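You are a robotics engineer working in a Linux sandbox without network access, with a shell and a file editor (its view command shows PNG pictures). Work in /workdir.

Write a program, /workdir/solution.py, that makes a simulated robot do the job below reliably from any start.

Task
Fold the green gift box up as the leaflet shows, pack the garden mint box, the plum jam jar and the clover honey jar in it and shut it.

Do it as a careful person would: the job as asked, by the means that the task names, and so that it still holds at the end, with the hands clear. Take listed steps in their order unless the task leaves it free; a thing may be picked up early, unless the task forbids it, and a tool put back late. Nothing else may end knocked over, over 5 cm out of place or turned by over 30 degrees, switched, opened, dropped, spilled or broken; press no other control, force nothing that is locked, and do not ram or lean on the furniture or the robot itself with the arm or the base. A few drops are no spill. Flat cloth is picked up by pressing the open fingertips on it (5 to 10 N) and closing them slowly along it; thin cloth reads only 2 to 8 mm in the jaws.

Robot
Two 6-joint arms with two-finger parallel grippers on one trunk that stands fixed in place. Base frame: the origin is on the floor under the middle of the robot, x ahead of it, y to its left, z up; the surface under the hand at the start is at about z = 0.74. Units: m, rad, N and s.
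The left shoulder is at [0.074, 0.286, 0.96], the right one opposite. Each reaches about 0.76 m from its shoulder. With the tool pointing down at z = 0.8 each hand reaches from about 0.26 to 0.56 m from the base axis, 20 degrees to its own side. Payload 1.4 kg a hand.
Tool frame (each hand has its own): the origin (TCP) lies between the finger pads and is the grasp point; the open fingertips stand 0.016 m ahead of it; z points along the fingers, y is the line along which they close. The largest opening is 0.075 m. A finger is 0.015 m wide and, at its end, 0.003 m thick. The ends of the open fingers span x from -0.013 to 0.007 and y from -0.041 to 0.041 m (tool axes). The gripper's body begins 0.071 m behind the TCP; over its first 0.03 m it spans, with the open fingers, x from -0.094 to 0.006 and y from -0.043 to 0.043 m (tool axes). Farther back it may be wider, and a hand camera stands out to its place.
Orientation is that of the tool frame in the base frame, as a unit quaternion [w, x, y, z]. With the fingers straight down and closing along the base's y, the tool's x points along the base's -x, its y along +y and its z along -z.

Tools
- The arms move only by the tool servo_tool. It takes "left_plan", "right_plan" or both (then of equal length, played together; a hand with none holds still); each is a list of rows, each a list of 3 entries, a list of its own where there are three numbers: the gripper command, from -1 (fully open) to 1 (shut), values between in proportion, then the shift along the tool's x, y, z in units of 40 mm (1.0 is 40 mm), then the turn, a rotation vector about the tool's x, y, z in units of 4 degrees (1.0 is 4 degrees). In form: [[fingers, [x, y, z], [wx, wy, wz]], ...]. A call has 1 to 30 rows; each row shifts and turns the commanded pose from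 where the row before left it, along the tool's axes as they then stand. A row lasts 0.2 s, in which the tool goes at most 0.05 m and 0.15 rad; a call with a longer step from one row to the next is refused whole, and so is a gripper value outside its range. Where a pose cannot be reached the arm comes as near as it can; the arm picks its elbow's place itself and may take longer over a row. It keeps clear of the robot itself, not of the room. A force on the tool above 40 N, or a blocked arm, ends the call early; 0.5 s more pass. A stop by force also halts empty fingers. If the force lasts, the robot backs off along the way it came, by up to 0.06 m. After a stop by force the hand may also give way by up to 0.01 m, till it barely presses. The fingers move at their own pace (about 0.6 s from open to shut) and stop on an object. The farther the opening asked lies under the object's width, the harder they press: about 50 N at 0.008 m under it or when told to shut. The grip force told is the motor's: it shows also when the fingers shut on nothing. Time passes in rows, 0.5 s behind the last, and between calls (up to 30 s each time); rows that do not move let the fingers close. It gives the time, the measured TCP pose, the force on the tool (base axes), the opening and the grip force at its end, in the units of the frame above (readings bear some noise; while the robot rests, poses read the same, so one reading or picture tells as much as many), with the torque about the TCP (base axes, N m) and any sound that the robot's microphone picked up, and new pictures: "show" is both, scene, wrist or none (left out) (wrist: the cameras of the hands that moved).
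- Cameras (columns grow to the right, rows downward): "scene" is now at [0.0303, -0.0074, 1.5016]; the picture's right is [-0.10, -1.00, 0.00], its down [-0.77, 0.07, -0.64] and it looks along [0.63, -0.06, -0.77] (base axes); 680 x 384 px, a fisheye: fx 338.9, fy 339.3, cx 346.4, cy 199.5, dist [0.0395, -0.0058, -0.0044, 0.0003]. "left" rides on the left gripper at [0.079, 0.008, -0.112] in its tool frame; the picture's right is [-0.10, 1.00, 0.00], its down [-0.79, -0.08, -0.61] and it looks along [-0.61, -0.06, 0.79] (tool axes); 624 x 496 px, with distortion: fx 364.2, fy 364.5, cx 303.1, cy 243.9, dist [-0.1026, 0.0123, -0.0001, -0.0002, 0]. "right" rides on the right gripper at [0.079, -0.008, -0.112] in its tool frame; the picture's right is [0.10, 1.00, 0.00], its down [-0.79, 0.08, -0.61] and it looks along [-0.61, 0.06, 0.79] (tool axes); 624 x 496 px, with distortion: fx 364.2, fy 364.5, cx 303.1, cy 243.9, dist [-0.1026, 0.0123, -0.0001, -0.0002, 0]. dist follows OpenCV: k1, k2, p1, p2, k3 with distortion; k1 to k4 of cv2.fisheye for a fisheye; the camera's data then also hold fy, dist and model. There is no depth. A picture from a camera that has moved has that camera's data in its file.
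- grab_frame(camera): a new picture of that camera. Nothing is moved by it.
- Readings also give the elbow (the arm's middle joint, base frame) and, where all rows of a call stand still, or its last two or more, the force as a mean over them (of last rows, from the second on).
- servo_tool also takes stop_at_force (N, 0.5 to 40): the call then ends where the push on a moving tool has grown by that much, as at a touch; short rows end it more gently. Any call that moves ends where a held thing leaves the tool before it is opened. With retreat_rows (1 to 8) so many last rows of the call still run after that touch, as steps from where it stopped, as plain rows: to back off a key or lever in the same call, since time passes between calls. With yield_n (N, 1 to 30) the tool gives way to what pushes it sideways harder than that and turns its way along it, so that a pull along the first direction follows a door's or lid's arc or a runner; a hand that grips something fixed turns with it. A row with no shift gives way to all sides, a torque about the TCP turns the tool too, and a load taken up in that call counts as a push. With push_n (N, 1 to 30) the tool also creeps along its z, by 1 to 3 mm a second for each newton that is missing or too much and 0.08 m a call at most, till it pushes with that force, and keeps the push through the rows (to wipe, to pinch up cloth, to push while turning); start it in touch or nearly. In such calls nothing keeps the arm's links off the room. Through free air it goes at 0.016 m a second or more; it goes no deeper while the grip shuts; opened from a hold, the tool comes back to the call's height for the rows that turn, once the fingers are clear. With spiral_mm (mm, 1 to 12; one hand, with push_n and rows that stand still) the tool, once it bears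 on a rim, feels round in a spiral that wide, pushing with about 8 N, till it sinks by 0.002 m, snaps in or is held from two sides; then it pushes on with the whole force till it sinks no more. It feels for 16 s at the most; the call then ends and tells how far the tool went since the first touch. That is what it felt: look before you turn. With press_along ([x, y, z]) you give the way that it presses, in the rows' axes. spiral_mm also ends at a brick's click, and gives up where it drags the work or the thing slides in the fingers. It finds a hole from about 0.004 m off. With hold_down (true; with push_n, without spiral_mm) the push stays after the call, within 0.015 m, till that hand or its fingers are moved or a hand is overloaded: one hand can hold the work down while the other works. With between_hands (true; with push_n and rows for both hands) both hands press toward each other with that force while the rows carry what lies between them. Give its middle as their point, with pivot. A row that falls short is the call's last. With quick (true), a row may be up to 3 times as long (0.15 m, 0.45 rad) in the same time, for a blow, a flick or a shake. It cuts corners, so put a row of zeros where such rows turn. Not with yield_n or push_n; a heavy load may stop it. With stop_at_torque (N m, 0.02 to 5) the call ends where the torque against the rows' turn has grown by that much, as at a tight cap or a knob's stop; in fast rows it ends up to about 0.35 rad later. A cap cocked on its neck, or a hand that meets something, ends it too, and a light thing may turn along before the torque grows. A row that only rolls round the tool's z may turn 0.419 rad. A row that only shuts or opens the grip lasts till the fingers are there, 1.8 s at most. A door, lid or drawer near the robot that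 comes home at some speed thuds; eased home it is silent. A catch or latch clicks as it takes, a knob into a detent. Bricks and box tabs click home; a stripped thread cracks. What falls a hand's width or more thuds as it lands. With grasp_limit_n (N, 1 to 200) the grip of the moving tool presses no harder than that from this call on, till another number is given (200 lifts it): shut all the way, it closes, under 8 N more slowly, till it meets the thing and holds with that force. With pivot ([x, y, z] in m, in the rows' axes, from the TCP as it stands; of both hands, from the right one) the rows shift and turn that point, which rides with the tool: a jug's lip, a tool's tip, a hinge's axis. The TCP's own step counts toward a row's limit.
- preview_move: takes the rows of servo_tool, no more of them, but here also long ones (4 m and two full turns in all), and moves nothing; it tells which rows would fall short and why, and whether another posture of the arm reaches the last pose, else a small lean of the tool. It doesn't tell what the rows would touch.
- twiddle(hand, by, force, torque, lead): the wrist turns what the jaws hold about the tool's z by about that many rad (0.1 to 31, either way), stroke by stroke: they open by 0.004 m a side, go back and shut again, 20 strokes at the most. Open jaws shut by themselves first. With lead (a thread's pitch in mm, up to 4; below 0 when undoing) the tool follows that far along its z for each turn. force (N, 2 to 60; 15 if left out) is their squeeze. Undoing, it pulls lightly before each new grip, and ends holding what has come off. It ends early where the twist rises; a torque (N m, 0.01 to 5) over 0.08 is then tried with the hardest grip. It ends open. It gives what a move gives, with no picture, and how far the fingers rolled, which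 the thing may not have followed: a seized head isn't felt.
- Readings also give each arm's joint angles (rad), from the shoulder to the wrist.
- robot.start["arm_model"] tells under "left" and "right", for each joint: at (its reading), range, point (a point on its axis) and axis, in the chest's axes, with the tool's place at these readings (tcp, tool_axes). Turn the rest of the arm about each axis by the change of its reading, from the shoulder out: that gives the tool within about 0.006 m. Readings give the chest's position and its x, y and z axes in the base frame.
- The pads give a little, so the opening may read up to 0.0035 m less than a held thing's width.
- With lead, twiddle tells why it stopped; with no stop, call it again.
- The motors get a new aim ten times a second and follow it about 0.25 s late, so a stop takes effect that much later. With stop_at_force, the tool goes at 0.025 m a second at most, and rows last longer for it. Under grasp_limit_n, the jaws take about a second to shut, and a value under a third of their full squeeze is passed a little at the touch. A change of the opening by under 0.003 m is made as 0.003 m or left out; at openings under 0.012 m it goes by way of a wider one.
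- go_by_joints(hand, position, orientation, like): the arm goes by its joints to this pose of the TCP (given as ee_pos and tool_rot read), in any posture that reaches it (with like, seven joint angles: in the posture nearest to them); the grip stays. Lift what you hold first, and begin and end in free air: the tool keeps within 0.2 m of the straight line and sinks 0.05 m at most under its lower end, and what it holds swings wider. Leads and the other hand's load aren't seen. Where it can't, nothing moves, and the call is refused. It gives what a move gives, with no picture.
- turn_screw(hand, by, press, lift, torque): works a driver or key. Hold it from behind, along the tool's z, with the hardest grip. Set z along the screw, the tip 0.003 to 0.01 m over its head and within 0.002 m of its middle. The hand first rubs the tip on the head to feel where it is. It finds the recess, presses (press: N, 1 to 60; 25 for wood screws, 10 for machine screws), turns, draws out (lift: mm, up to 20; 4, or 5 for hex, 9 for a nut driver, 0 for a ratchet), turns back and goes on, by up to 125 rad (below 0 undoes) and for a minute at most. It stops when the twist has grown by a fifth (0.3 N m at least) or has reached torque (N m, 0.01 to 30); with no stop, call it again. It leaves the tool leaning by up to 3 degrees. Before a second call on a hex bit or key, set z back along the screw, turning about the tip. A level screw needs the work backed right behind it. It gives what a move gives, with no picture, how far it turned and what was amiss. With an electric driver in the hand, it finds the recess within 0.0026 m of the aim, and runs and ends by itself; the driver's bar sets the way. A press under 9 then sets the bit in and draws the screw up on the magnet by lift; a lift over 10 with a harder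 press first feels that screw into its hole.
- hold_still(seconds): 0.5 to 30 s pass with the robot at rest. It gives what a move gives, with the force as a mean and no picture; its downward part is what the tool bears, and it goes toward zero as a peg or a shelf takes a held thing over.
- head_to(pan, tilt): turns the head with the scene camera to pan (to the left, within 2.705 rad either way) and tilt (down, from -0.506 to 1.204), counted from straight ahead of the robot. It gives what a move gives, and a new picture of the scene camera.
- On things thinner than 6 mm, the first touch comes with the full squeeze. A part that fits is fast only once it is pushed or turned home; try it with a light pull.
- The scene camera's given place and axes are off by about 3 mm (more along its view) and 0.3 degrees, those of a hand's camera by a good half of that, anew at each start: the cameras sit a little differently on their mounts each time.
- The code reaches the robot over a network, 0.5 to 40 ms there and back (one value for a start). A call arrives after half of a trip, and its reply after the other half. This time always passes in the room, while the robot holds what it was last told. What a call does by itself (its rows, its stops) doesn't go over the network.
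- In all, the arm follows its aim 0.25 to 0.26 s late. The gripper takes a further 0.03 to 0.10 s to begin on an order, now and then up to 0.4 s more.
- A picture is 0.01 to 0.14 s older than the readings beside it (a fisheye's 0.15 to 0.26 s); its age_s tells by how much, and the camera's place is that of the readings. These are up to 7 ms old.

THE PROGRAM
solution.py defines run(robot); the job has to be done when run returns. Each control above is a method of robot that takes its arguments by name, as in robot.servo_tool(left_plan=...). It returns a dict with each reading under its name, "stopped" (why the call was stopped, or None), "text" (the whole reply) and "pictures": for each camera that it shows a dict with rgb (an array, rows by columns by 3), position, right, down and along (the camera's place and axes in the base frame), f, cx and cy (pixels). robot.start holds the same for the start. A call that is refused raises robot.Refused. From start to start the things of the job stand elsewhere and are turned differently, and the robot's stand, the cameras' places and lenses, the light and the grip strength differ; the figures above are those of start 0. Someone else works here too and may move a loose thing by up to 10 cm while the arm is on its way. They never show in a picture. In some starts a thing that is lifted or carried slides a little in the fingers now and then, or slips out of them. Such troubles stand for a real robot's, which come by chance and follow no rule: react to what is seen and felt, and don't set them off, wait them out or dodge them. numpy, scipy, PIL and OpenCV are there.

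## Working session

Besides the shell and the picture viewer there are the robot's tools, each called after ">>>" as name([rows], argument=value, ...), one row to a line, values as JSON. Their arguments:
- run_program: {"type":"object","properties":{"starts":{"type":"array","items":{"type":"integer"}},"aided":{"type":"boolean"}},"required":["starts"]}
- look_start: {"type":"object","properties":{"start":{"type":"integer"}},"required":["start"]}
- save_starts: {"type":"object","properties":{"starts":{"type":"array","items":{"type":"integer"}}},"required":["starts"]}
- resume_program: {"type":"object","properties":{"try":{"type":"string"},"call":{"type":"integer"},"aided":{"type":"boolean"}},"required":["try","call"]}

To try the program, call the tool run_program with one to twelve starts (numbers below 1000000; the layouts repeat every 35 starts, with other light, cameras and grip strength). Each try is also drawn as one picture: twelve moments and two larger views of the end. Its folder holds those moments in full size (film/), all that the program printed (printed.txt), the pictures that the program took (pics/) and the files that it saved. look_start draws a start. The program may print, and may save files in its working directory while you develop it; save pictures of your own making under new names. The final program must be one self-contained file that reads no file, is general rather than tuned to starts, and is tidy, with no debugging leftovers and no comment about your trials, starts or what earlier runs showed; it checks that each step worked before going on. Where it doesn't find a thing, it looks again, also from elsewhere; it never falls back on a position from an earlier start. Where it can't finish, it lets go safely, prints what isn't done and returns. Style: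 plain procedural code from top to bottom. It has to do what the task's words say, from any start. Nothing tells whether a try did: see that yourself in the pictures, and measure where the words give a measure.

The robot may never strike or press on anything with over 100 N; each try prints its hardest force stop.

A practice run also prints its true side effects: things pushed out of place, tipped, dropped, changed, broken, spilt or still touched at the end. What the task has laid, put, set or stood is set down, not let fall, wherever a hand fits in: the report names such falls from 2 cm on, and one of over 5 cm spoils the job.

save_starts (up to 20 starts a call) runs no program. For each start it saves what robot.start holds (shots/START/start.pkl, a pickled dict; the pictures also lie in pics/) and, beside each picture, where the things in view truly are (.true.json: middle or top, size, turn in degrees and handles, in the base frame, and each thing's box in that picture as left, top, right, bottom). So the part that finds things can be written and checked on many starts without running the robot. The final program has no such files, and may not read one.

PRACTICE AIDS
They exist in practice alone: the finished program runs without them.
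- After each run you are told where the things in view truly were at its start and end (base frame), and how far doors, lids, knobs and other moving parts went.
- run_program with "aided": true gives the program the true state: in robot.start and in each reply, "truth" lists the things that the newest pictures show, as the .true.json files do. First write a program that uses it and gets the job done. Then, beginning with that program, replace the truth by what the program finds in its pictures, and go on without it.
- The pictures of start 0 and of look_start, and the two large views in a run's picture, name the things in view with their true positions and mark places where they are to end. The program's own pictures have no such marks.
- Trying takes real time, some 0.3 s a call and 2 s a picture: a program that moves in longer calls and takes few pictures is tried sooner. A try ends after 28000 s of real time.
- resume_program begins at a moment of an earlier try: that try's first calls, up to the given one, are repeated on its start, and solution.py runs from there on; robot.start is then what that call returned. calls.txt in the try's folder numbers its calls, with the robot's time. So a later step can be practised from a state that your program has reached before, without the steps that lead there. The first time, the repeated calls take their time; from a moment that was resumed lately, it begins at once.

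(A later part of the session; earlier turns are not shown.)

```bash
cd /workdir/dev && cat dbg.py chk.py; cat lk pr sub.py
```

```text
# ======== development only
import pickle, sys, traceback
np.set_printoptions(suppress=True,linewidth=200)
TN={'front wall':'front','back wall':'back','lid':'lid','tuck flap':'tuck'}
for _s in SIDE: TN.update({_s+' front ear':_s+' front ear',_s+' back ear':_s+' back ear',_s+' outer wall':_s+' outer',_s+' wall top':_s+' top',_s+' inner wall':_s+' inner',_s+' lid wing':_s+' wing'})
AB={n:''.join(w[0] for w in n.split()) if ' ' in n else {'front':'F','back':'B'}.get(n,n) for n in NAMES}
TRUE={}
class Log:
    def __init__(s, robot):
        s.r = robot; s.start = robot.start; s.Refused = robot.Refused; s.log = []; s.n = 0
        s.keep('start', {}, robot.start)
    def keep(s, name, kw, r):
        d = {k: v for k, v in r.items() if k != 'pictures'}
        d['pictures'] = {c: {k: (v if k != 'rgb' else cv2.imencode('.jpg', v[:, :, ::-1], [1, 97])[1]) for k, v in p.items()} for c, p in (r.get('pictures') or {}).items()}
        d['known']=KNOWN.copy(); d['at']=caller()
        s.log.append((s.n, name, kw, d))
        if d['pictures']:
          for t in r.get('truth',[]):
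            k=t['name'].replace('green gift box','').strip()
            if k in TN: TRUE[TN[k]]=t['now']
            else: TRUE[k or 'box']=t
    def __getattr__(s, name):
        def f(**kw):
            s.n += 1
            r = getattr(s.r, name)(**kw)
            s.keep(name, kw, r)
            for l in r.get('text','').split('\n'):
                if 'lick' in l or 'ound' in l or 'thud' in l or 'out of reach' in l: print('! #%d'%s.n,caller(),l[:150])
            if r.get('stopped'): print('! #%d'%s.n,caller(),'STOP',str(r['stopped'])[:110])
            return r
        return f
def caller():
    f=sys._getframe(); out=[]
    while f:
        n=f.f_code.co_name
        if f.f_globals is globals() and n[0]!='<' and n not in('caller','f','keep','send','move','move_both','travel','settle','bear','look','snap','wrapped','run','where','truth','wait','__init__','after_look','check'): out.append('%s:%d'%(n,f.f_lineno-f.f_code.co_firstlineno))
        f=f.f_back
    return out[0] if out else ''
def where(h,t=''):
    p,R=tip(h); Q=box_frame()[1]
    print('   m #%d'%S['robot'].n,caller(),t,h[0],local(p).round(1),'err',((p-S[h]['aim'][0])@Q*1000).round(),'F',(S[h]['force']@Q).round(),'w',round(S[h]['width'],1),S[h]['grip'])
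def state(): return ' '.join('%s=%.0f'%(AB[k],v) for k,v in TRUE.items() if k in AB and abs(v)>1.5)
def truth(*cams):
    for c in ('scene',*cams): S['robot'].grab_frame(camera=c)
    b=TRUE.get('box'); print('  T #%d'%S['robot'].n,caller(),b and (b['centre'],b['yaw'],b['tilt']),state())
def wrap(name,after):
    f=globals()[name]
    def wrapped(*a,**k):
        try: r=f(*a,**k)
        except RuntimeError as e:
            if name=='look': after(None,*a,**k)
            raise
        after(r,*a,**k); return r
    globals()[name]=wrapped
def after_look(views,*hands,expect={},anew=False):
    if anew: expect=[k for k in NAMES[1:] if abs(angle(k)-TRUE.get(k,angle(k)))>5]
    b=TRUE.get('box'); e=''
    if b: e='err %.0f %.0f %.0f'%(*(KNOWN[:2]-b['centre'][:2])*1000,np.degrees(KNOWN[2])-b['yaw'])+(' TILT %d'%b['tilt'] if b['tilt']>1 else '')
    print('L #%d'%S['robot'].n,caller(),'%.0f %.0f %.0f'%(KNOWN[0]*1000,KNOWN[1]*1000,np.degrees(KNOWN[2])),e,views and ','.join('%d/%d'%(v['agree'],v['belied']) for v in views),' '.join('%s %.0f(%.0f)'%(AB[k],angle(k),TRUE.get(k,-99)) for k in expect),'|',state())
wrap('look',after_look)
wrap('move',lambda r,h,*a,**k:where(h)); wrap('move_both',lambda r,*a,**k:[where(h) for h in SIDE]); wrap('settle',lambda r,h,*a,**k:where(h,'settled')); wrap('bear',lambda r,h,*a,**k:where(h,'bear %.0f'%r))
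wrap('find_tray',lambda r,v,*a:print('tray',v and v['camera'],r,[TRUE.get('preserves tray',{}).get(k) for k in('centre','yaw')])); wrap('survey_table',lambda r:print('table',np.round(r,3)))
def after_cal(r,h,n):
    e=KNOWN[SLOT[h]]; print('cal',h[0],(e[6:9]*1000).round(),np.degrees(e[12:18]).round(1),'scene',(KNOWN[SLOT['scene']][:3]*1000).round(1),np.degrees(KNOWN[SLOT['scene']][3:]).round(2))
wrap('calibrate',after_cal)
def after_item(r,name,view,near,span,packed=False):
    t=TRUE.get(name,{}); c=t.get('centre',[0,0,0])
    print('item #%d'%S['robot'].n,name[:5],view['camera'][0],'%.2f'%S.get('score',0),r and ('err',((r[0]-c)[:2]*1000).round(),round((r[1]-t.get('yaw',0)+180)%360-180) if 'mint' in name else ''),'true',local(c).round() if packed else c,t.get('tilt'))
wrap('find_item',after_item)
def mark(name):
    S.setdefault('marks',{})[name]=pickle.dumps(({k:v for k,v in S.items() if k not in('robot','reply','marks')},KNOWN,DOUBT,TRUE))
    print('MARK',name,S['robot'].n)
def run(robot):
    robot=Log(robot)
    begin(robot)
    first=0
    if 'RESUME' in globals():
        for name,st in RESUME.items():
            s,k,d,t=pickle.loads(st)
            if np.abs(s['left']['q']-S['left']['q']).max()+np.abs(s['right']['q']-S['right']['q']).max()<0.01:
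                S.update(s); S.setdefault('clicks',0); S.setdefault('locked',set()); KNOWN[:]=k; DOUBT[:]=d; TRUE.update(t); first=[n for n,_ in STAGES].index(name[0])+1
    old=sys.stdout; sys.stdout=open('out.txt','w')
    try:
        for name,f in STAGES[first:]:
            f(); mark(name)
            if name==LAST: break
    except Exception: traceback.print_exc(file=sys.stdout); print(traceback.format_exc().split('\n')[-2][:150],file=old)
    finally:
        pickle.dump(robot.log,open('log.pkl','wb')); pickle.dump(S.get('marks',{}),open('marks.pkl','wb')); sys.stdout.close(); sys.stdout=old
# dry run against an ideal robot: chk.py [starts...]
import traceback,sys,numpy as np,pickle,geo,io,contextlib
from lay import load
EDGE=dict(zip(range(35),[22,19,22,22,19,19,32,19,27,19,22,32,19,22,27,19,27,22,22,22,22,27,19,27,22,32,27,22,32,32,32,22,19,32,19]))
src=open('/workdir/solution.py').read().split('\nRESUME=')[0]
def dry(st,hits):
    G={}; exec(src,G); S=G['S']; K=G['KNOWN']; last={}; th=load(st); T={}
    P=np.array([th[n]['centre'] for n in('garden mint box','clover honey jar','plum jam jar')]) if 'plum jam jar' in th and 'clover honey jar' in th and 'garden mint box' in th else None
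    if 'preserves tray' in th: c,yaw=np.array(th['preserves tray']['centre']),th['preserves tray']['yaw']
    else: c,yaw=P[1].copy(),np.degrees(np.arctan2(*(P[0]-P[2])[1::-1]))+90
    c[2]=.751; T.update(c=c,yaw=yaw,gone=set())
    def items():
        d=np.array([-np.sin(np.radians(yaw)),np.cos(np.radians(yaw)),0]); s=np.sign((th['garden mint box']['centre']-c)@d) if 'garden mint box' in th else 1
        return {n:T['c']+d*.083*k*s for n,k in(('garden mint box',1),('clover honey jar',0),('plum jam jar',-1))}
    def note(k,d):
        fr=sys._getframe(); names=[]
        while fr:
            if fr.f_code.co_filename=='<string>' and fr.f_code.co_name not in('f','plan','move','send','run','target','settle','move_both','wrapped','<listcomp>','<lambda>'): names.append('%s:%d'%(fr.f_code.co_name,fr.f_lineno-fr.f_code.co_firstlineno))
            fr=fr.f_back
        w='<'.join([n for n in names if not n.startswith(('travel','persist'))][:2]); h=hits.setdefault(w,{}); h[k]=min(h.get(k,(999,0)),(d,st))
    def check(h,q):
        p,R=G['true_pose'](h,q); O,Q=G['box_frame'](); geo.KNOWN[:]=K
        Pp=last[h]={k:v for k,v in geo.place(G['local'](p+R@G['TIP']),Q.T@R,S[h]['opening'],h).items()}; o='left' if h=='right' else 'right'
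        Wd={k:O+X@Q.T/1000 for k,X in Pp.items()}; last[h]=np.vstack(list(Wd.values()))[::3]
        m=np.minimum(q-G['Q_LOW'],G['Q_HIGH']-q)
        if m.min()<.07: note(h[0]+'.q%d'%(m.argmin()+1),np.degrees(m.min()))
        if q[2]<.55: note(h[0]+'.far',np.degrees(q[2]))
        fr=sys._getframe(); tr=False
        while fr: tr|=fr.f_code.co_name=='travel'; fr=fr.f_back
        ang={n:G['angle'](n) for n in G['NAMES'][1:]}
        for k,X in Pp.items():
            W=Wd[k]
            if k[0]!='f' or tr:
                if X[:,2].min()<8: note(h[0]+'.'+k+'/table',X[:,2].min())
                if X[:,2].min()<260:
                  for n,d in geo.panel_dist(X[::2],ang).items():
                    if d<10: note(h[0]+'.'+k+'/'+n,d)
            for n,ci in items().items():
                d=np.hypot(np.maximum(np.linalg.norm((W-ci)[:,:2],axis=1)-.03,0),np.maximum(W[:,2]-.783,0)).min()*1000
                if d<8 and n not in T['gone'] and n!=T.get('now'): note(h[0]+'.'+k+'/'+n[:5],d)
            if k not in('arm','motor') and W[np.abs(W[:,1])<.45,0].min(initial=1)<0.19: note(h[0]+'.'+k+'/BODY',W[:,0].min()*1000)
            d=(EDGE[st]/100+.45+(W[:,2]-.74)*.5-W[:,0])[(W[:,1]>-.05)&(W[:,2]<1.0)].min(initial=1)*1000
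            if d<10: note(h[0]+'.'+k+'/leaflet',d)
        if o in last:
            d=geo.cKDTree(last[h]).query(last[o])[0].min()*1000
            if d<22: note('hands',d)
    st0=G['steps']; cnt=[0]
    def steps(h,q0,q1,w,*a):
        r=st0(h,q0,q1,w,*a); cnt[0]+=1
        if len(r)>2 and sys._getframe(1).f_code.co_name=='travel':
            for q,_ in r[::2]: check(h,q)
        elif cnt[0]%3==0: check(h,S[h]['target'])
        return r
    G['steps']=steps
    def find_blank(): b=th['green gift box']; K[:3]=*b['centre'][:2],np.radians(b['yaw'])
    def look(*h,expect={},anew=0): G['believe'](expect); return [{'camera':'scene'}]
    def slide(tray,goal,f=G['slide_tray']): f(tray,goal); print(st,'tray shift %.2f to %.2f'%(goal-T['c'][1],goal),file=sys.stderr); T['c']=np.array([T['c'][0],goal,T['c'][2]])
    def find_item(name,*a,packed=False):
        T['now']=name; T['gone'].add(name)
        if packed: T['now']=None; return G['world']((0,0,0)),0
        return (items()[name]*[1,1,0]+[0,0,.745],yaw)
    G.update(find_blank=find_blank,look=look,snap=lambda c:{'camera':c},fit=lambda *a:(G['DOUBT'],9999),find_tray=lambda *a:(T['c'],yaw),slide_tray=slide,survey_table=lambda:(EDGE[st]/100,EDGE[st]/100+.47),find_item=find_item,truth=lambda *a:0)
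    if FAST: G['calibrate']=lambda *a:0
    class Fake:
        Refused=Exception
        def __init__(s,st):
            s.start=dict(pickle.load(open(f'/workdir/shots/{st}/start.pkl','rb'))); s.d=dict(s.start,pictures={}); s.t=0; s.n=0
        def put(s,h,q):
            k=-G['SIDE'][h]; s.d[h+'_joint angles']=[k*q[0],q[1],0,q[2],q[3],k*q[4]+np.pi/2,k*q[5]]; check(h,q)
        def servo_tool(s,**k):
            for h in('left','right'):
                if h+'_plan' in k: s.put(h,S[h]['target']); n=len(k[h+'_plan']); S[h]['opening']=round((1-k[h+'_plan'][-1][0])*37.5,3); s.d[h+'_width']=max(S[h]['opening'],0)/1000 or (.044 if T.get('now') else {14:.062,9:.062}.get(k.get('grasp_limit_n'), .009 if {'grip_side','latch_side'}&{f.name for f in traceback.extract_stack()} else .003))
            s.t+=n*.2+.5; s.n+=1
            for h in('left','right'): s.d[h+'_wrist_force']=list(-S[h]['aim'][3])
            s.d['text']='heard: click, click'
            return dict(s.d)
        def __getattr__(s,n): return lambda **k:dict(s.d)
    if 'pack' in args:
        def jump():
            S['bent']={'back'}; K[:3]=.4,.12,np.radians(-82); G['believe']({n:90 for n in G['NAMES'][1:] if n not in('lid','tuck','left wing','right wing')})
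            for h in('left','right'): G['stand_by'](h)
            hits.update(keep); [hits.pop(k) for k in list(hits) if k not in keep]
        import copy; keep=copy.deepcopy(hits); G['drag_blank']=lambda g:0
        G['STAGES']=[G['STAGES'][0],('j',jump),('pack',G['pack_all'])]
    r=Fake(st); G['run'](r)
    if 'Error' in open('out.txt').read() or 'Trying' in open('out.txt').read(): print(st,[l for l in open('out.txt').read().split('\n') if 'Error' in l or 'Trying' in l][-1:])
    return r.t,r.n
args=sys.argv[1:]; FAST='f' in args; starts=range(35) if 'all' in args else [int(a) for a in args if a.isdigit()] or [5]; hits={}
for st in starts:
    t=dry(st,hits)
    if len(starts)<4: print(st,'sim time, calls',np.round(t))
for w,h in hits.items():
  if not any(x in w for x in('latch_side','slide_tray:2','carry:1')): print(w,', '.join('%s %.0f@%d'%(k,*v) for k,v in h.items()))
#!/bin/sh
# lk RUN n0 n1 [regex]: log lines between two calls
awk -v a=$2 -v b=$3 'match($0,/#[0-9]+/){n=substr($0,RSTART+1,RLENGTH-1)+0} n>=a&&n<=b' /workdir/runs/$1/out.txt | grep -E "${4:-^L|^!|^Try|^  T|^item}" | sed -E 's/  */ /g; s/\[ /[/g; s/ \]/]/g; s/\. / /g; s/\.\]/]/g; s/array//g' | cut -c1-${W:-170}
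#!/bin/sh
# pr RUN [grep pattern]; default hides move lines
for d in $(ls -d /workdir/runs/$1*); do echo "== $(basename $d)"; if [ -n "$2" ]; then grep -E "$2" $d/out.txt; else grep -vE '^   m |^    |\^\^' $d/out.txt; fi | sed -E 's/  */ /g; s/\[ /[/g; s/ \]/]/g; s/\. / /g; s/\.\]/]/g; s/array//g; s/np.float64//g' | cut -c1-${W:-170}; done
def sub(f,a,b,n=1):
    s=open(f).read(); assert s.count(a)>=1,(f,a); open(f,'w').write(s.replace(a,b) if n==0 else s.replace(a,b,n))
def between(f,a,b,new):
    s=open(f).read(); i=s.index(a); j=s.index(b,i+1) if b else len(s); open(f,'w').write(s[:i]+new+s[j:])
```

```bash
cd /workdir/dev && W=150 ./pr 078 'Error|Trying|MARK' | cut -c1-150; ./pr 078_start30 '^item'; cat geo.py | head -80
```

```text
== 078_start0
MARK lay 182
MARK flaps 232
MARK ears 323
Trying again, as a move was cut short
Trying again, as the front does not stay bent
 raise RuntimeError(trouble)
RuntimeError: a move was cut short
== 078_start1
MARK lay 244
MARK flaps 312
MARK ears 411
Trying again, as a move was cut short
Trying again, as a move was cut short
 raise RuntimeError(trouble)
RuntimeError: a move was cut short
== 078_start15
MARK lay 206
MARK flaps 258
MARK ears 351
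Trying again, as a move was cut short
Trying again, as the box is not seen as expected
 raise RuntimeError('the box is not seen as expected')
RuntimeError: the box is not seen as expected
== 078_start17
MARK lay 182
MARK flaps 233
MARK ears 325
Trying again, as the front does not stay bent
MARK front 489
MARK fears 552
MARK right 640
Trying again, as a move was cut short
Trying again, as the box is not seen as expected
Trying again, as the box is not seen as expected
Trying again, as the box is not seen as expected
 raise RuntimeError('the box is not seen as expected')
RuntimeError: the box is not seen as expected
== 078_start22
MARK lay 185
MARK flaps 237
MARK ears 323
Trying again, as the front does not stay bent
Trying again, as the front does not stay bent
 raise RuntimeError('the %s does not stay bent' % name)
RuntimeError: the front does not stay bent
== 078_start24
MARK lay 176
MARK flaps 232
MARK ears 322
Trying again, as a move was cut short
MARK front 524
Trying again, as the right front ear does not stay in
MARK fears 642
Trying again, as the right inner wall does not go down
Trying again, as the box is not seen as expected
Trying again, as the right wall is not between the jaws
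Trying again, as the right wall is not between the jaws
Trying again, as the box is not seen as expected
Trying again, as the right inner wall does not go down
 raise RuntimeError(trouble)
RuntimeError: the right inner wall does not go down
 raise RuntimeError('the box is not seen as expected')
RuntimeError: the box is not seen as expected
== 078_start30
MARK lay 179
MARK flaps 226
MARK ears 316
MARK front 382
MARK fears 439
MARK right 524
MARK left 623
Trying again, as something is in the way at the garden mint box
MARK pack 775
MARK wings 849
MARK lid 923
MARK tidy 958
== 078_start5
MARK lay 180
MARK flaps 233
MARK ears 323
Trying again, as a move was cut short
MARK front 466
Trying again, as the right front ear does not stay in
Trying again, as the right front ear does not stay in
 raise RuntimeError(trouble)
RuntimeError: the right front ear does not stay in
== 078_start30
item #631 garde s 0.21 ('err', ([4., 5]), 0) true [0.628, -0.264, 0.758] 0
item #635 garde r 0.21 ('err', ([5., 12]), -2) true [0.628, -0.264, 0.758] 0
item #660 garde s 0.20 ('err', ([4., 5]), 0) true [0.628, -0.264, 0.758] 0
item #664 garde r 0.25 ('err', ([6., 13]), -2) true [0.628, -0.264, 0.758] 0
item #695 garde s 0.15 ('err', ([-1., 4]), -2) true [43 -7 16] 0
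item #701 plum s 0.39 ('err', ([5., 2]), '') true [0.481, -0.186, 0.764] 0
item #704 plum r 0.55 ('err', ([6., 4]), '') true [0.481, -0.186, 0.764] 0
item #733 plum s 0.38 ('err', ([1., 3]), '') true [-14 30 22] 0
item #739 clove s 0.43 ('err', ([1., 4]), '') true [0.554, -0.225, 0.764] 0
item #742 clove r 0.65 ('err', ([5., 2]), '') true [0.554, -0.225, 0.764] 0
item #773 clove s 0.84 ('err', ([1., 2]), '') true [-38 -19 22] 0
# offline clearance checks and drawings
import numpy as np, cv2
from scipy.spatial import cKDTree
exec(''.join(open('/workdir/dev/'+f).read() for f in ('arm.py','vis.py','see.py')))
def boxpts(x0,x1,y0,y1,z0,z1,s=8):
    g=np.stack(np.meshgrid(*[np.linspace(a,b,int(abs(b-a)/s)+2) for a,b in((x0,x1),(y0,y1),(z0,z1))]),-1).reshape(-1,3); return g
import functools
def gripper(w): return gripper_(int(round(max(w,0)/4)*4))
@functools.cache
def gripper_(w):
    P={}
    for k,s in(('f+',1),('f-',-1)):
        L=[]
        for z in np.r_[np.arange(16,-20,-2.),np.arange(-20,-61,-4)]:
            xl=np.interp(-z,[-16,0,22,37,50],[-4,-18,-40,-60,-92]); th=3+(16-z)*.34
            for x in np.linspace(xl,7,int((7-xl)/3)+2):
                t=th*np.interp(x,[xl,max(xl+.1,-10)],[0.4,1]) if xl<-12 else th
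                L+=[(x,s*(w/2+u),z) for u in(0,t/2,t)]
        P[k]=np.array(L)
    P['plate']=np.vstack([boxpts(-94,7,-43,43,-80,-60),boxpts(-80,0,-w/2-27,w/2+27,-68,-58,12)])
    a=np.linspace(0,6.28,20); P['wrist']=np.array([(-44+30*np.cos(t),30*np.sin(t),z) for t in a for z in np.arange(-80,-200,-10)])
    P['cam']=np.vstack([boxpts(70,95,-18,18,-135,-100),np.linspace((0,0,-160),(80,0,-125),12)])
    for k in P: P[k]=P[k]-[0,0,16]
    return P
def place(p,R,w,h=None):
    G={k:v@R.T+np.array(p,float) for k,v in gripper(w).items()}
    if h:
        pw,Rw,_,_=pose(p,R); q,m=reading_for(h,pw-Rw@TIP,Rw); J,A,_=frames(h,q); J=local(J)
        L=[]
        A=A@box_frame()[1]
        for a,b,r in((J[3],J[4],33),(J[2],J[3],33),(J[4]-A[4]*35,J[4]-A[4]*100,33)):
            d=(b-a)/np.linalg.norm(b-a); u=np.cross(d,[.3,.5,.8]);u/=np.linalg.norm(u); v=np.cross(d,u)
            L+=[a+(b-a)*t+r*(np.cos(f)*u+np.sin(f)*v) for t in np.linspace(0,1,14) for f in np.linspace(0,6,10)]
        G['arm']=np.array(L[:280]); G['motor']=np.array(L[280:])
    return G
def margin(h,p,R):
    pw,Rw,_,_=pose(p,R); q,m=reading_for(h,pw-Rw@TIP,Rw); return round(float(m),2),q.round(2)
def panel_dist(P,angles):
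    out={}
    for n,(R,t) in folded(angles).items():
        Q=(P-t)@R; poly=np.array(PANELS[n][3],float); a=poly;b=np.roll(poly,-1,0); d=b-a
        s=np.clip(((Q[:,None,:2]-a)*d).sum(2)/(d*d).sum(1),0,1); e=np.linalg.norm(Q[:,None,:2]-a-s[...,None]*d,axis=2).min(1)
        cr=d[:,0]*(Q[:,None,1]-a[:,1])-d[:,1]*(Q[:,None,0]-a[:,0]); ins=(cr>=0).all(1)|(cr<=0).all(1)
        out[n]=np.hypot(np.where(ins,0,e),np.maximum(np.abs(Q[:,2]-1.5)-1.5,0)).min()
    return out
def clear(G,angles,other=None,lim=12):
    s=[]
    for k,P in G.items():
        if P[:,2].min()<lim and k[0]!='f': s.append('%s/table %.0f'%(k,P[:,2].min()))
        s+=['%s/%s %.0f'%(k,n,d) for n,d in panel_dist(P,angles).items() if d<lim]
        if other:
            for k2,P2 in other.items():
                d=cKDTree(P).query(P2)[0].min()
                if d<30: s.append('%s~%s %.0f'%(k,k2,d))
    return ', '.join(s)
def draw(scenes,views=((-90,0),(180,0),(-90,90)),k=0.9,c=(0,30,70),size=(370,300)):
    rows=[]
    for angles,Gs in scenes:
        ims=[]
        for az,el in views:
            f=vec(cos(az)*cos(el),sin(az)*cos(el),sin(el)); r=vec(-sin(az),cos(az),0); u=np.cross(f,r)
            im=np.full((size[1],size[0],3),255,np.uint8); pr=lambda P:np.int32(np.c_[(P-c)@r*k+size[0]/2,size[1]/2-(P-c)@u*k])
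            for G,col in zip(Gs,((200,80,0),(0,0,220))):
                for n,P in G.items():
                    if n not in('cam','arm'): cv2.polylines(im,[cv2.convexHull(pr(P))],1,col)
                    else:
                        for x,y in pr(P): cv2.circle(im,(int(x),int(y)),0,col)
            for n,(R,t) in folded(angles).items():
                cv2.polylines(im,[pr(np.c_[np.array(PANELS[n][3],float),np.full(len(PANELS[n][3]),1.5)]@R.T+t)],1,(0,130,0),1,cv2.LINE_AA)
            ims.append(im)
        rows.append(np.hstack(ims))
    cv2.imwrite('/workdir/dev/t.png',np.vstack(rows))
S.update(left={},right={}); KNOWN[:3]=0.37,0.17,-1.5
```

```bash
cd /workdir/dev && ./lk 078_start24 680 730 '^L|^!|roll_side' ; echo; ./lk 078_start17 640 700 '^L|^!|roll_side'; echo; ./lk 078_start30 470 500 '^L|^!|roll_side'
```

```text
L #685 roll_side:10 376 165 -81 err 9 3 0 287/1,58/7 | F=92 rfe=90 B=70 rbe=87 ri=25 lfe=84 lid=6 li=25 lbe=87 lw=2
 m #686 roll_side:11 r [244.8 11.3 1.6] err [3 -15 -8] F [5 -4 9] w 0.0 42.0
 m #689 roll_side:12 settled r [243.4 23.8 7.7] err [2 -2 -2] F [1 -0 -2] w 0.0 41.9
 m #690 roll_side:23 r [175.2 14.5 58] err [-5 -12 -8] F [3 -1 -2] w 0.0 41.9
 m #692 roll_side:24 r [82 19.7 58.3] err [1 -5 -11] F [3 -2 4] w 60.2 1.0
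L #693 roll_side:25 372 166 -82 err 10 3 0 239/7 ro 78(75) rt -6(11) ri 16(97) | ro=75 F=92 rfe=90 rt=11 B=70 rbe=114 ri=97 lfe=84 lid=5 li=25 lbe=87 lw=3
 m #694 roll_side:29 l [-77 34.8 127.7] err [-6 0 1] F [-2 5 5] w 2.4 32.5
 m #697 roll_side:30 settled l [-73.8 36.1 127.1] err [-2 1 0] F [-5 1 8] w 2.6 33.0
L #698 roll_side:31 365 156 -78 err 10 4 0 183/9 B 82(85) lid 21(15) | ro=76 F=92 rfe=90 rt=10 B=85 rbe=88 ri=109 lfe=84 lid=15 li=25 lbe=87 lw=-3
 m #700 roll_side:32 r [84.2 14.5 21.7] err [3 -10 -15] F [3 -2 4] w 32.4 9.2
L #711 persist:18 365 156 -78 err -32 86 -20 TILT 24 None ro 50(89) rt 5(6) ri 70(134) | ro=89 F=91 rfe=90 rt=6 B=85 rbe=89 ri=134 lo=15 lfe=84 li=25 lbe=87 lw=-28
L #724 persist:18 339 29 -40 err 7 4 0 264/5,48/32,144/8 B 45(44) lid -0(1) lw 1(-1) ro 48(50) rt 32(4) ri 56(80) | ro=50 F=91 rfe=90 rt=4 B=44 rbe=87 ri=80 lo=15 lfe=84 
L #727 grip_front:4 334 29 -42 err 6 3 -0 217/1,41/3 | ro=51 F=91 rfe=90 rt=4 B=44 rbe=87 ri=80 lo=15 lfe=83 li=25 lbe=87

L #640 fold_back_and_right:9 358 161 -68 err 2 5 1 294/2,114/9 B 94(90) lid -4(12) lw -0(6) | rfe=90 F=89 ro=90 rt=89 ri=90 rbe=90 lfe=83 B=90 li=23 lbe=87 lw=6 lid=12
L #644 grip_side:2 358 162 -68 err 2 6 1 237/0,85/4 | rfe=90 F=88 ro=90 rt=89 ri=90 rbe=90 lfe=83 B=90 li=23 lbe=87 lw=6
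L #657 carry:3 357 162 -68 err 2 5 1 232/1 | rfe=90 F=88 ro=90 rt=89 ri=92 rbe=90 lfe=83 B=90 li=23 lbe=87 lw=6
L #662 carry:3 407 171 -87 err 3 5 1 195/4 | rfe=90 F=88 ro=90 rt=89 ri=92 rbe=90 lfe=83 B=90 li=23 lbe=87 lw=6
L #666 roll_side:10 406 169 -87 err 2 3 1 207/5,55/2 | rfe=90 F=88 ro=90 rt=89 ri=92 rbe=90 lfe=83 B=90 li=23 lbe=87 lw=6
 m #667 roll_side:11 l [-235.3 18.9 5.8] err [5 -7 -4] F [-1 -1 4] w 0.0 45.7
 m #670 roll_side:12 settled l [-241.2 27.4 10.6] err [-0 1 1] F [-2 2 -0] w 0.0 45.2
 m #673 roll_side:23 l [-166.6 20.7 66.8] err [13 -5 1] F [-4 3 -1] w 0.0 44.4
 m #675 roll_side:24 l [-87.8 31.8 70.9] err [-7 7 1] F [-1 0 2] w 60.6 0.2
L #676 roll_side:25 422 158 -94 err 3 5 0 159/5 lo 16(22) lt 15(12) li 83(109) | rfe=90 F=88 ro=90 rt=89 ri=91 rbe=90 lfe=84 B=90 lo=22 lt=12 li=109 lbe=87 lw=10
 m #679 roll_side:32 l [-72.7 17.7 29.8] err [9 -7 -7] F [-0 1 3] w 30.6 0.1
L #680 latch_side:4 423 159 -94 err 4 6 0 116/15 | rfe=90 F=88 ro=90 rt=89 ri=91 rbe=90 lfe=79 B=89 lo=17 li=66 lbe=104 lw=10
! #681 clamp:1 STOP stopped in row 2 (left hand): the force on the tool passed its limit at 40 N (the readings are from after the 
L #695 persist:18 424 153 -94 err 2 1 1 140/28,72/51 lo 97(9) lt 18(1) li 91(66) | rfe=90 F=88 ro=90 rt=90 ri=91 rbe=90 lfe=62 B=88 lo=9 li=66 lbe=104 lw=10
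L #698 roll_side:17 424 153 -94 err 2 1 -0 None | rfe=90 F=88 ro=90 rt=90 ri=91 rbe=90 lfe=66 B=88 lo=11 li=66 lbe=87 lw=10

L #471 raise_back:18 408 164 -79 err 5 4 0 231/2 B 78(76) lid 3(4) lw 2(6) | rfe=84 F=88 ri=26 rbe=87 lfe=81 B=76 lbe=87 li=26 lw=6 lid=4
L #478 roll_side:10 405 162 -80 err 5 5 -1 282/0,47/13 | rfe=84 F=88 ri=26 rbe=87 lfe=81 B=69 lbe=87 li=26 lw=2 lid=8
 m #479 roll_side:11 r [240.6 20.5 5.3] err [-1 -6 -5] F [2 -2 5] w 0.0 42.2
 m #482 roll_side:12 settled r [242.6 27.4 10.7] err [1 1 1] F [0 -0 -2] w 0.0 42.1
 m #483 roll_side:23 r [170.7 22 67.6] err [-9 -4 2] F [2 0 -2] w 0.0 42.3
 m #484 roll_side:24 r [75.5 21.1 66.7] err [-5 -4 -3] F [3 -1 3] w 60.2 0.1
L #485 roll_side:25 402 163 -80 err 5 5 -0 212/0 ro 92(90) rt -11(13) ri 80(74) | rfe=90 F=88 ro=90 rt=13 ri=74 rbe=91 lfe=81 B=69 lbe=87 li=26 lw=3 lid=8
 m #486 roll_side:29 l [-76.1 36.5 127.1] err [-5 2 0] F [-3 4 4] w 2.7 29.0
 m #489 roll_side:30 settled l [-74.7 35.8 126.3] err [-3 1 -0] F [-5 2 9] w 2.7 28.0
L #490 roll_side:31 401 157 -75 err 6 5 1 173/12 B 83(88) lid 19(12) | rfe=90 F=87 ro=90 rt=12 ri=79 rbe=90 lfe=81 B=88 lbe=87 li=26 lw=-4 lid=12
 m #491 roll_side:32 r [87.7 23.8 31.6] err [7 -1 -5] F [4 -3 3] w 29.7 4.6
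L #492 latch_side:4 403 153 -75 err 5 5 1 174/7 | rfe=90 F=87 ro=90 rt=10 ri=141 rbe=90 lfe=81 B=90 lbe=87 li=26 lw=-5 lid=10 rw=-2
```

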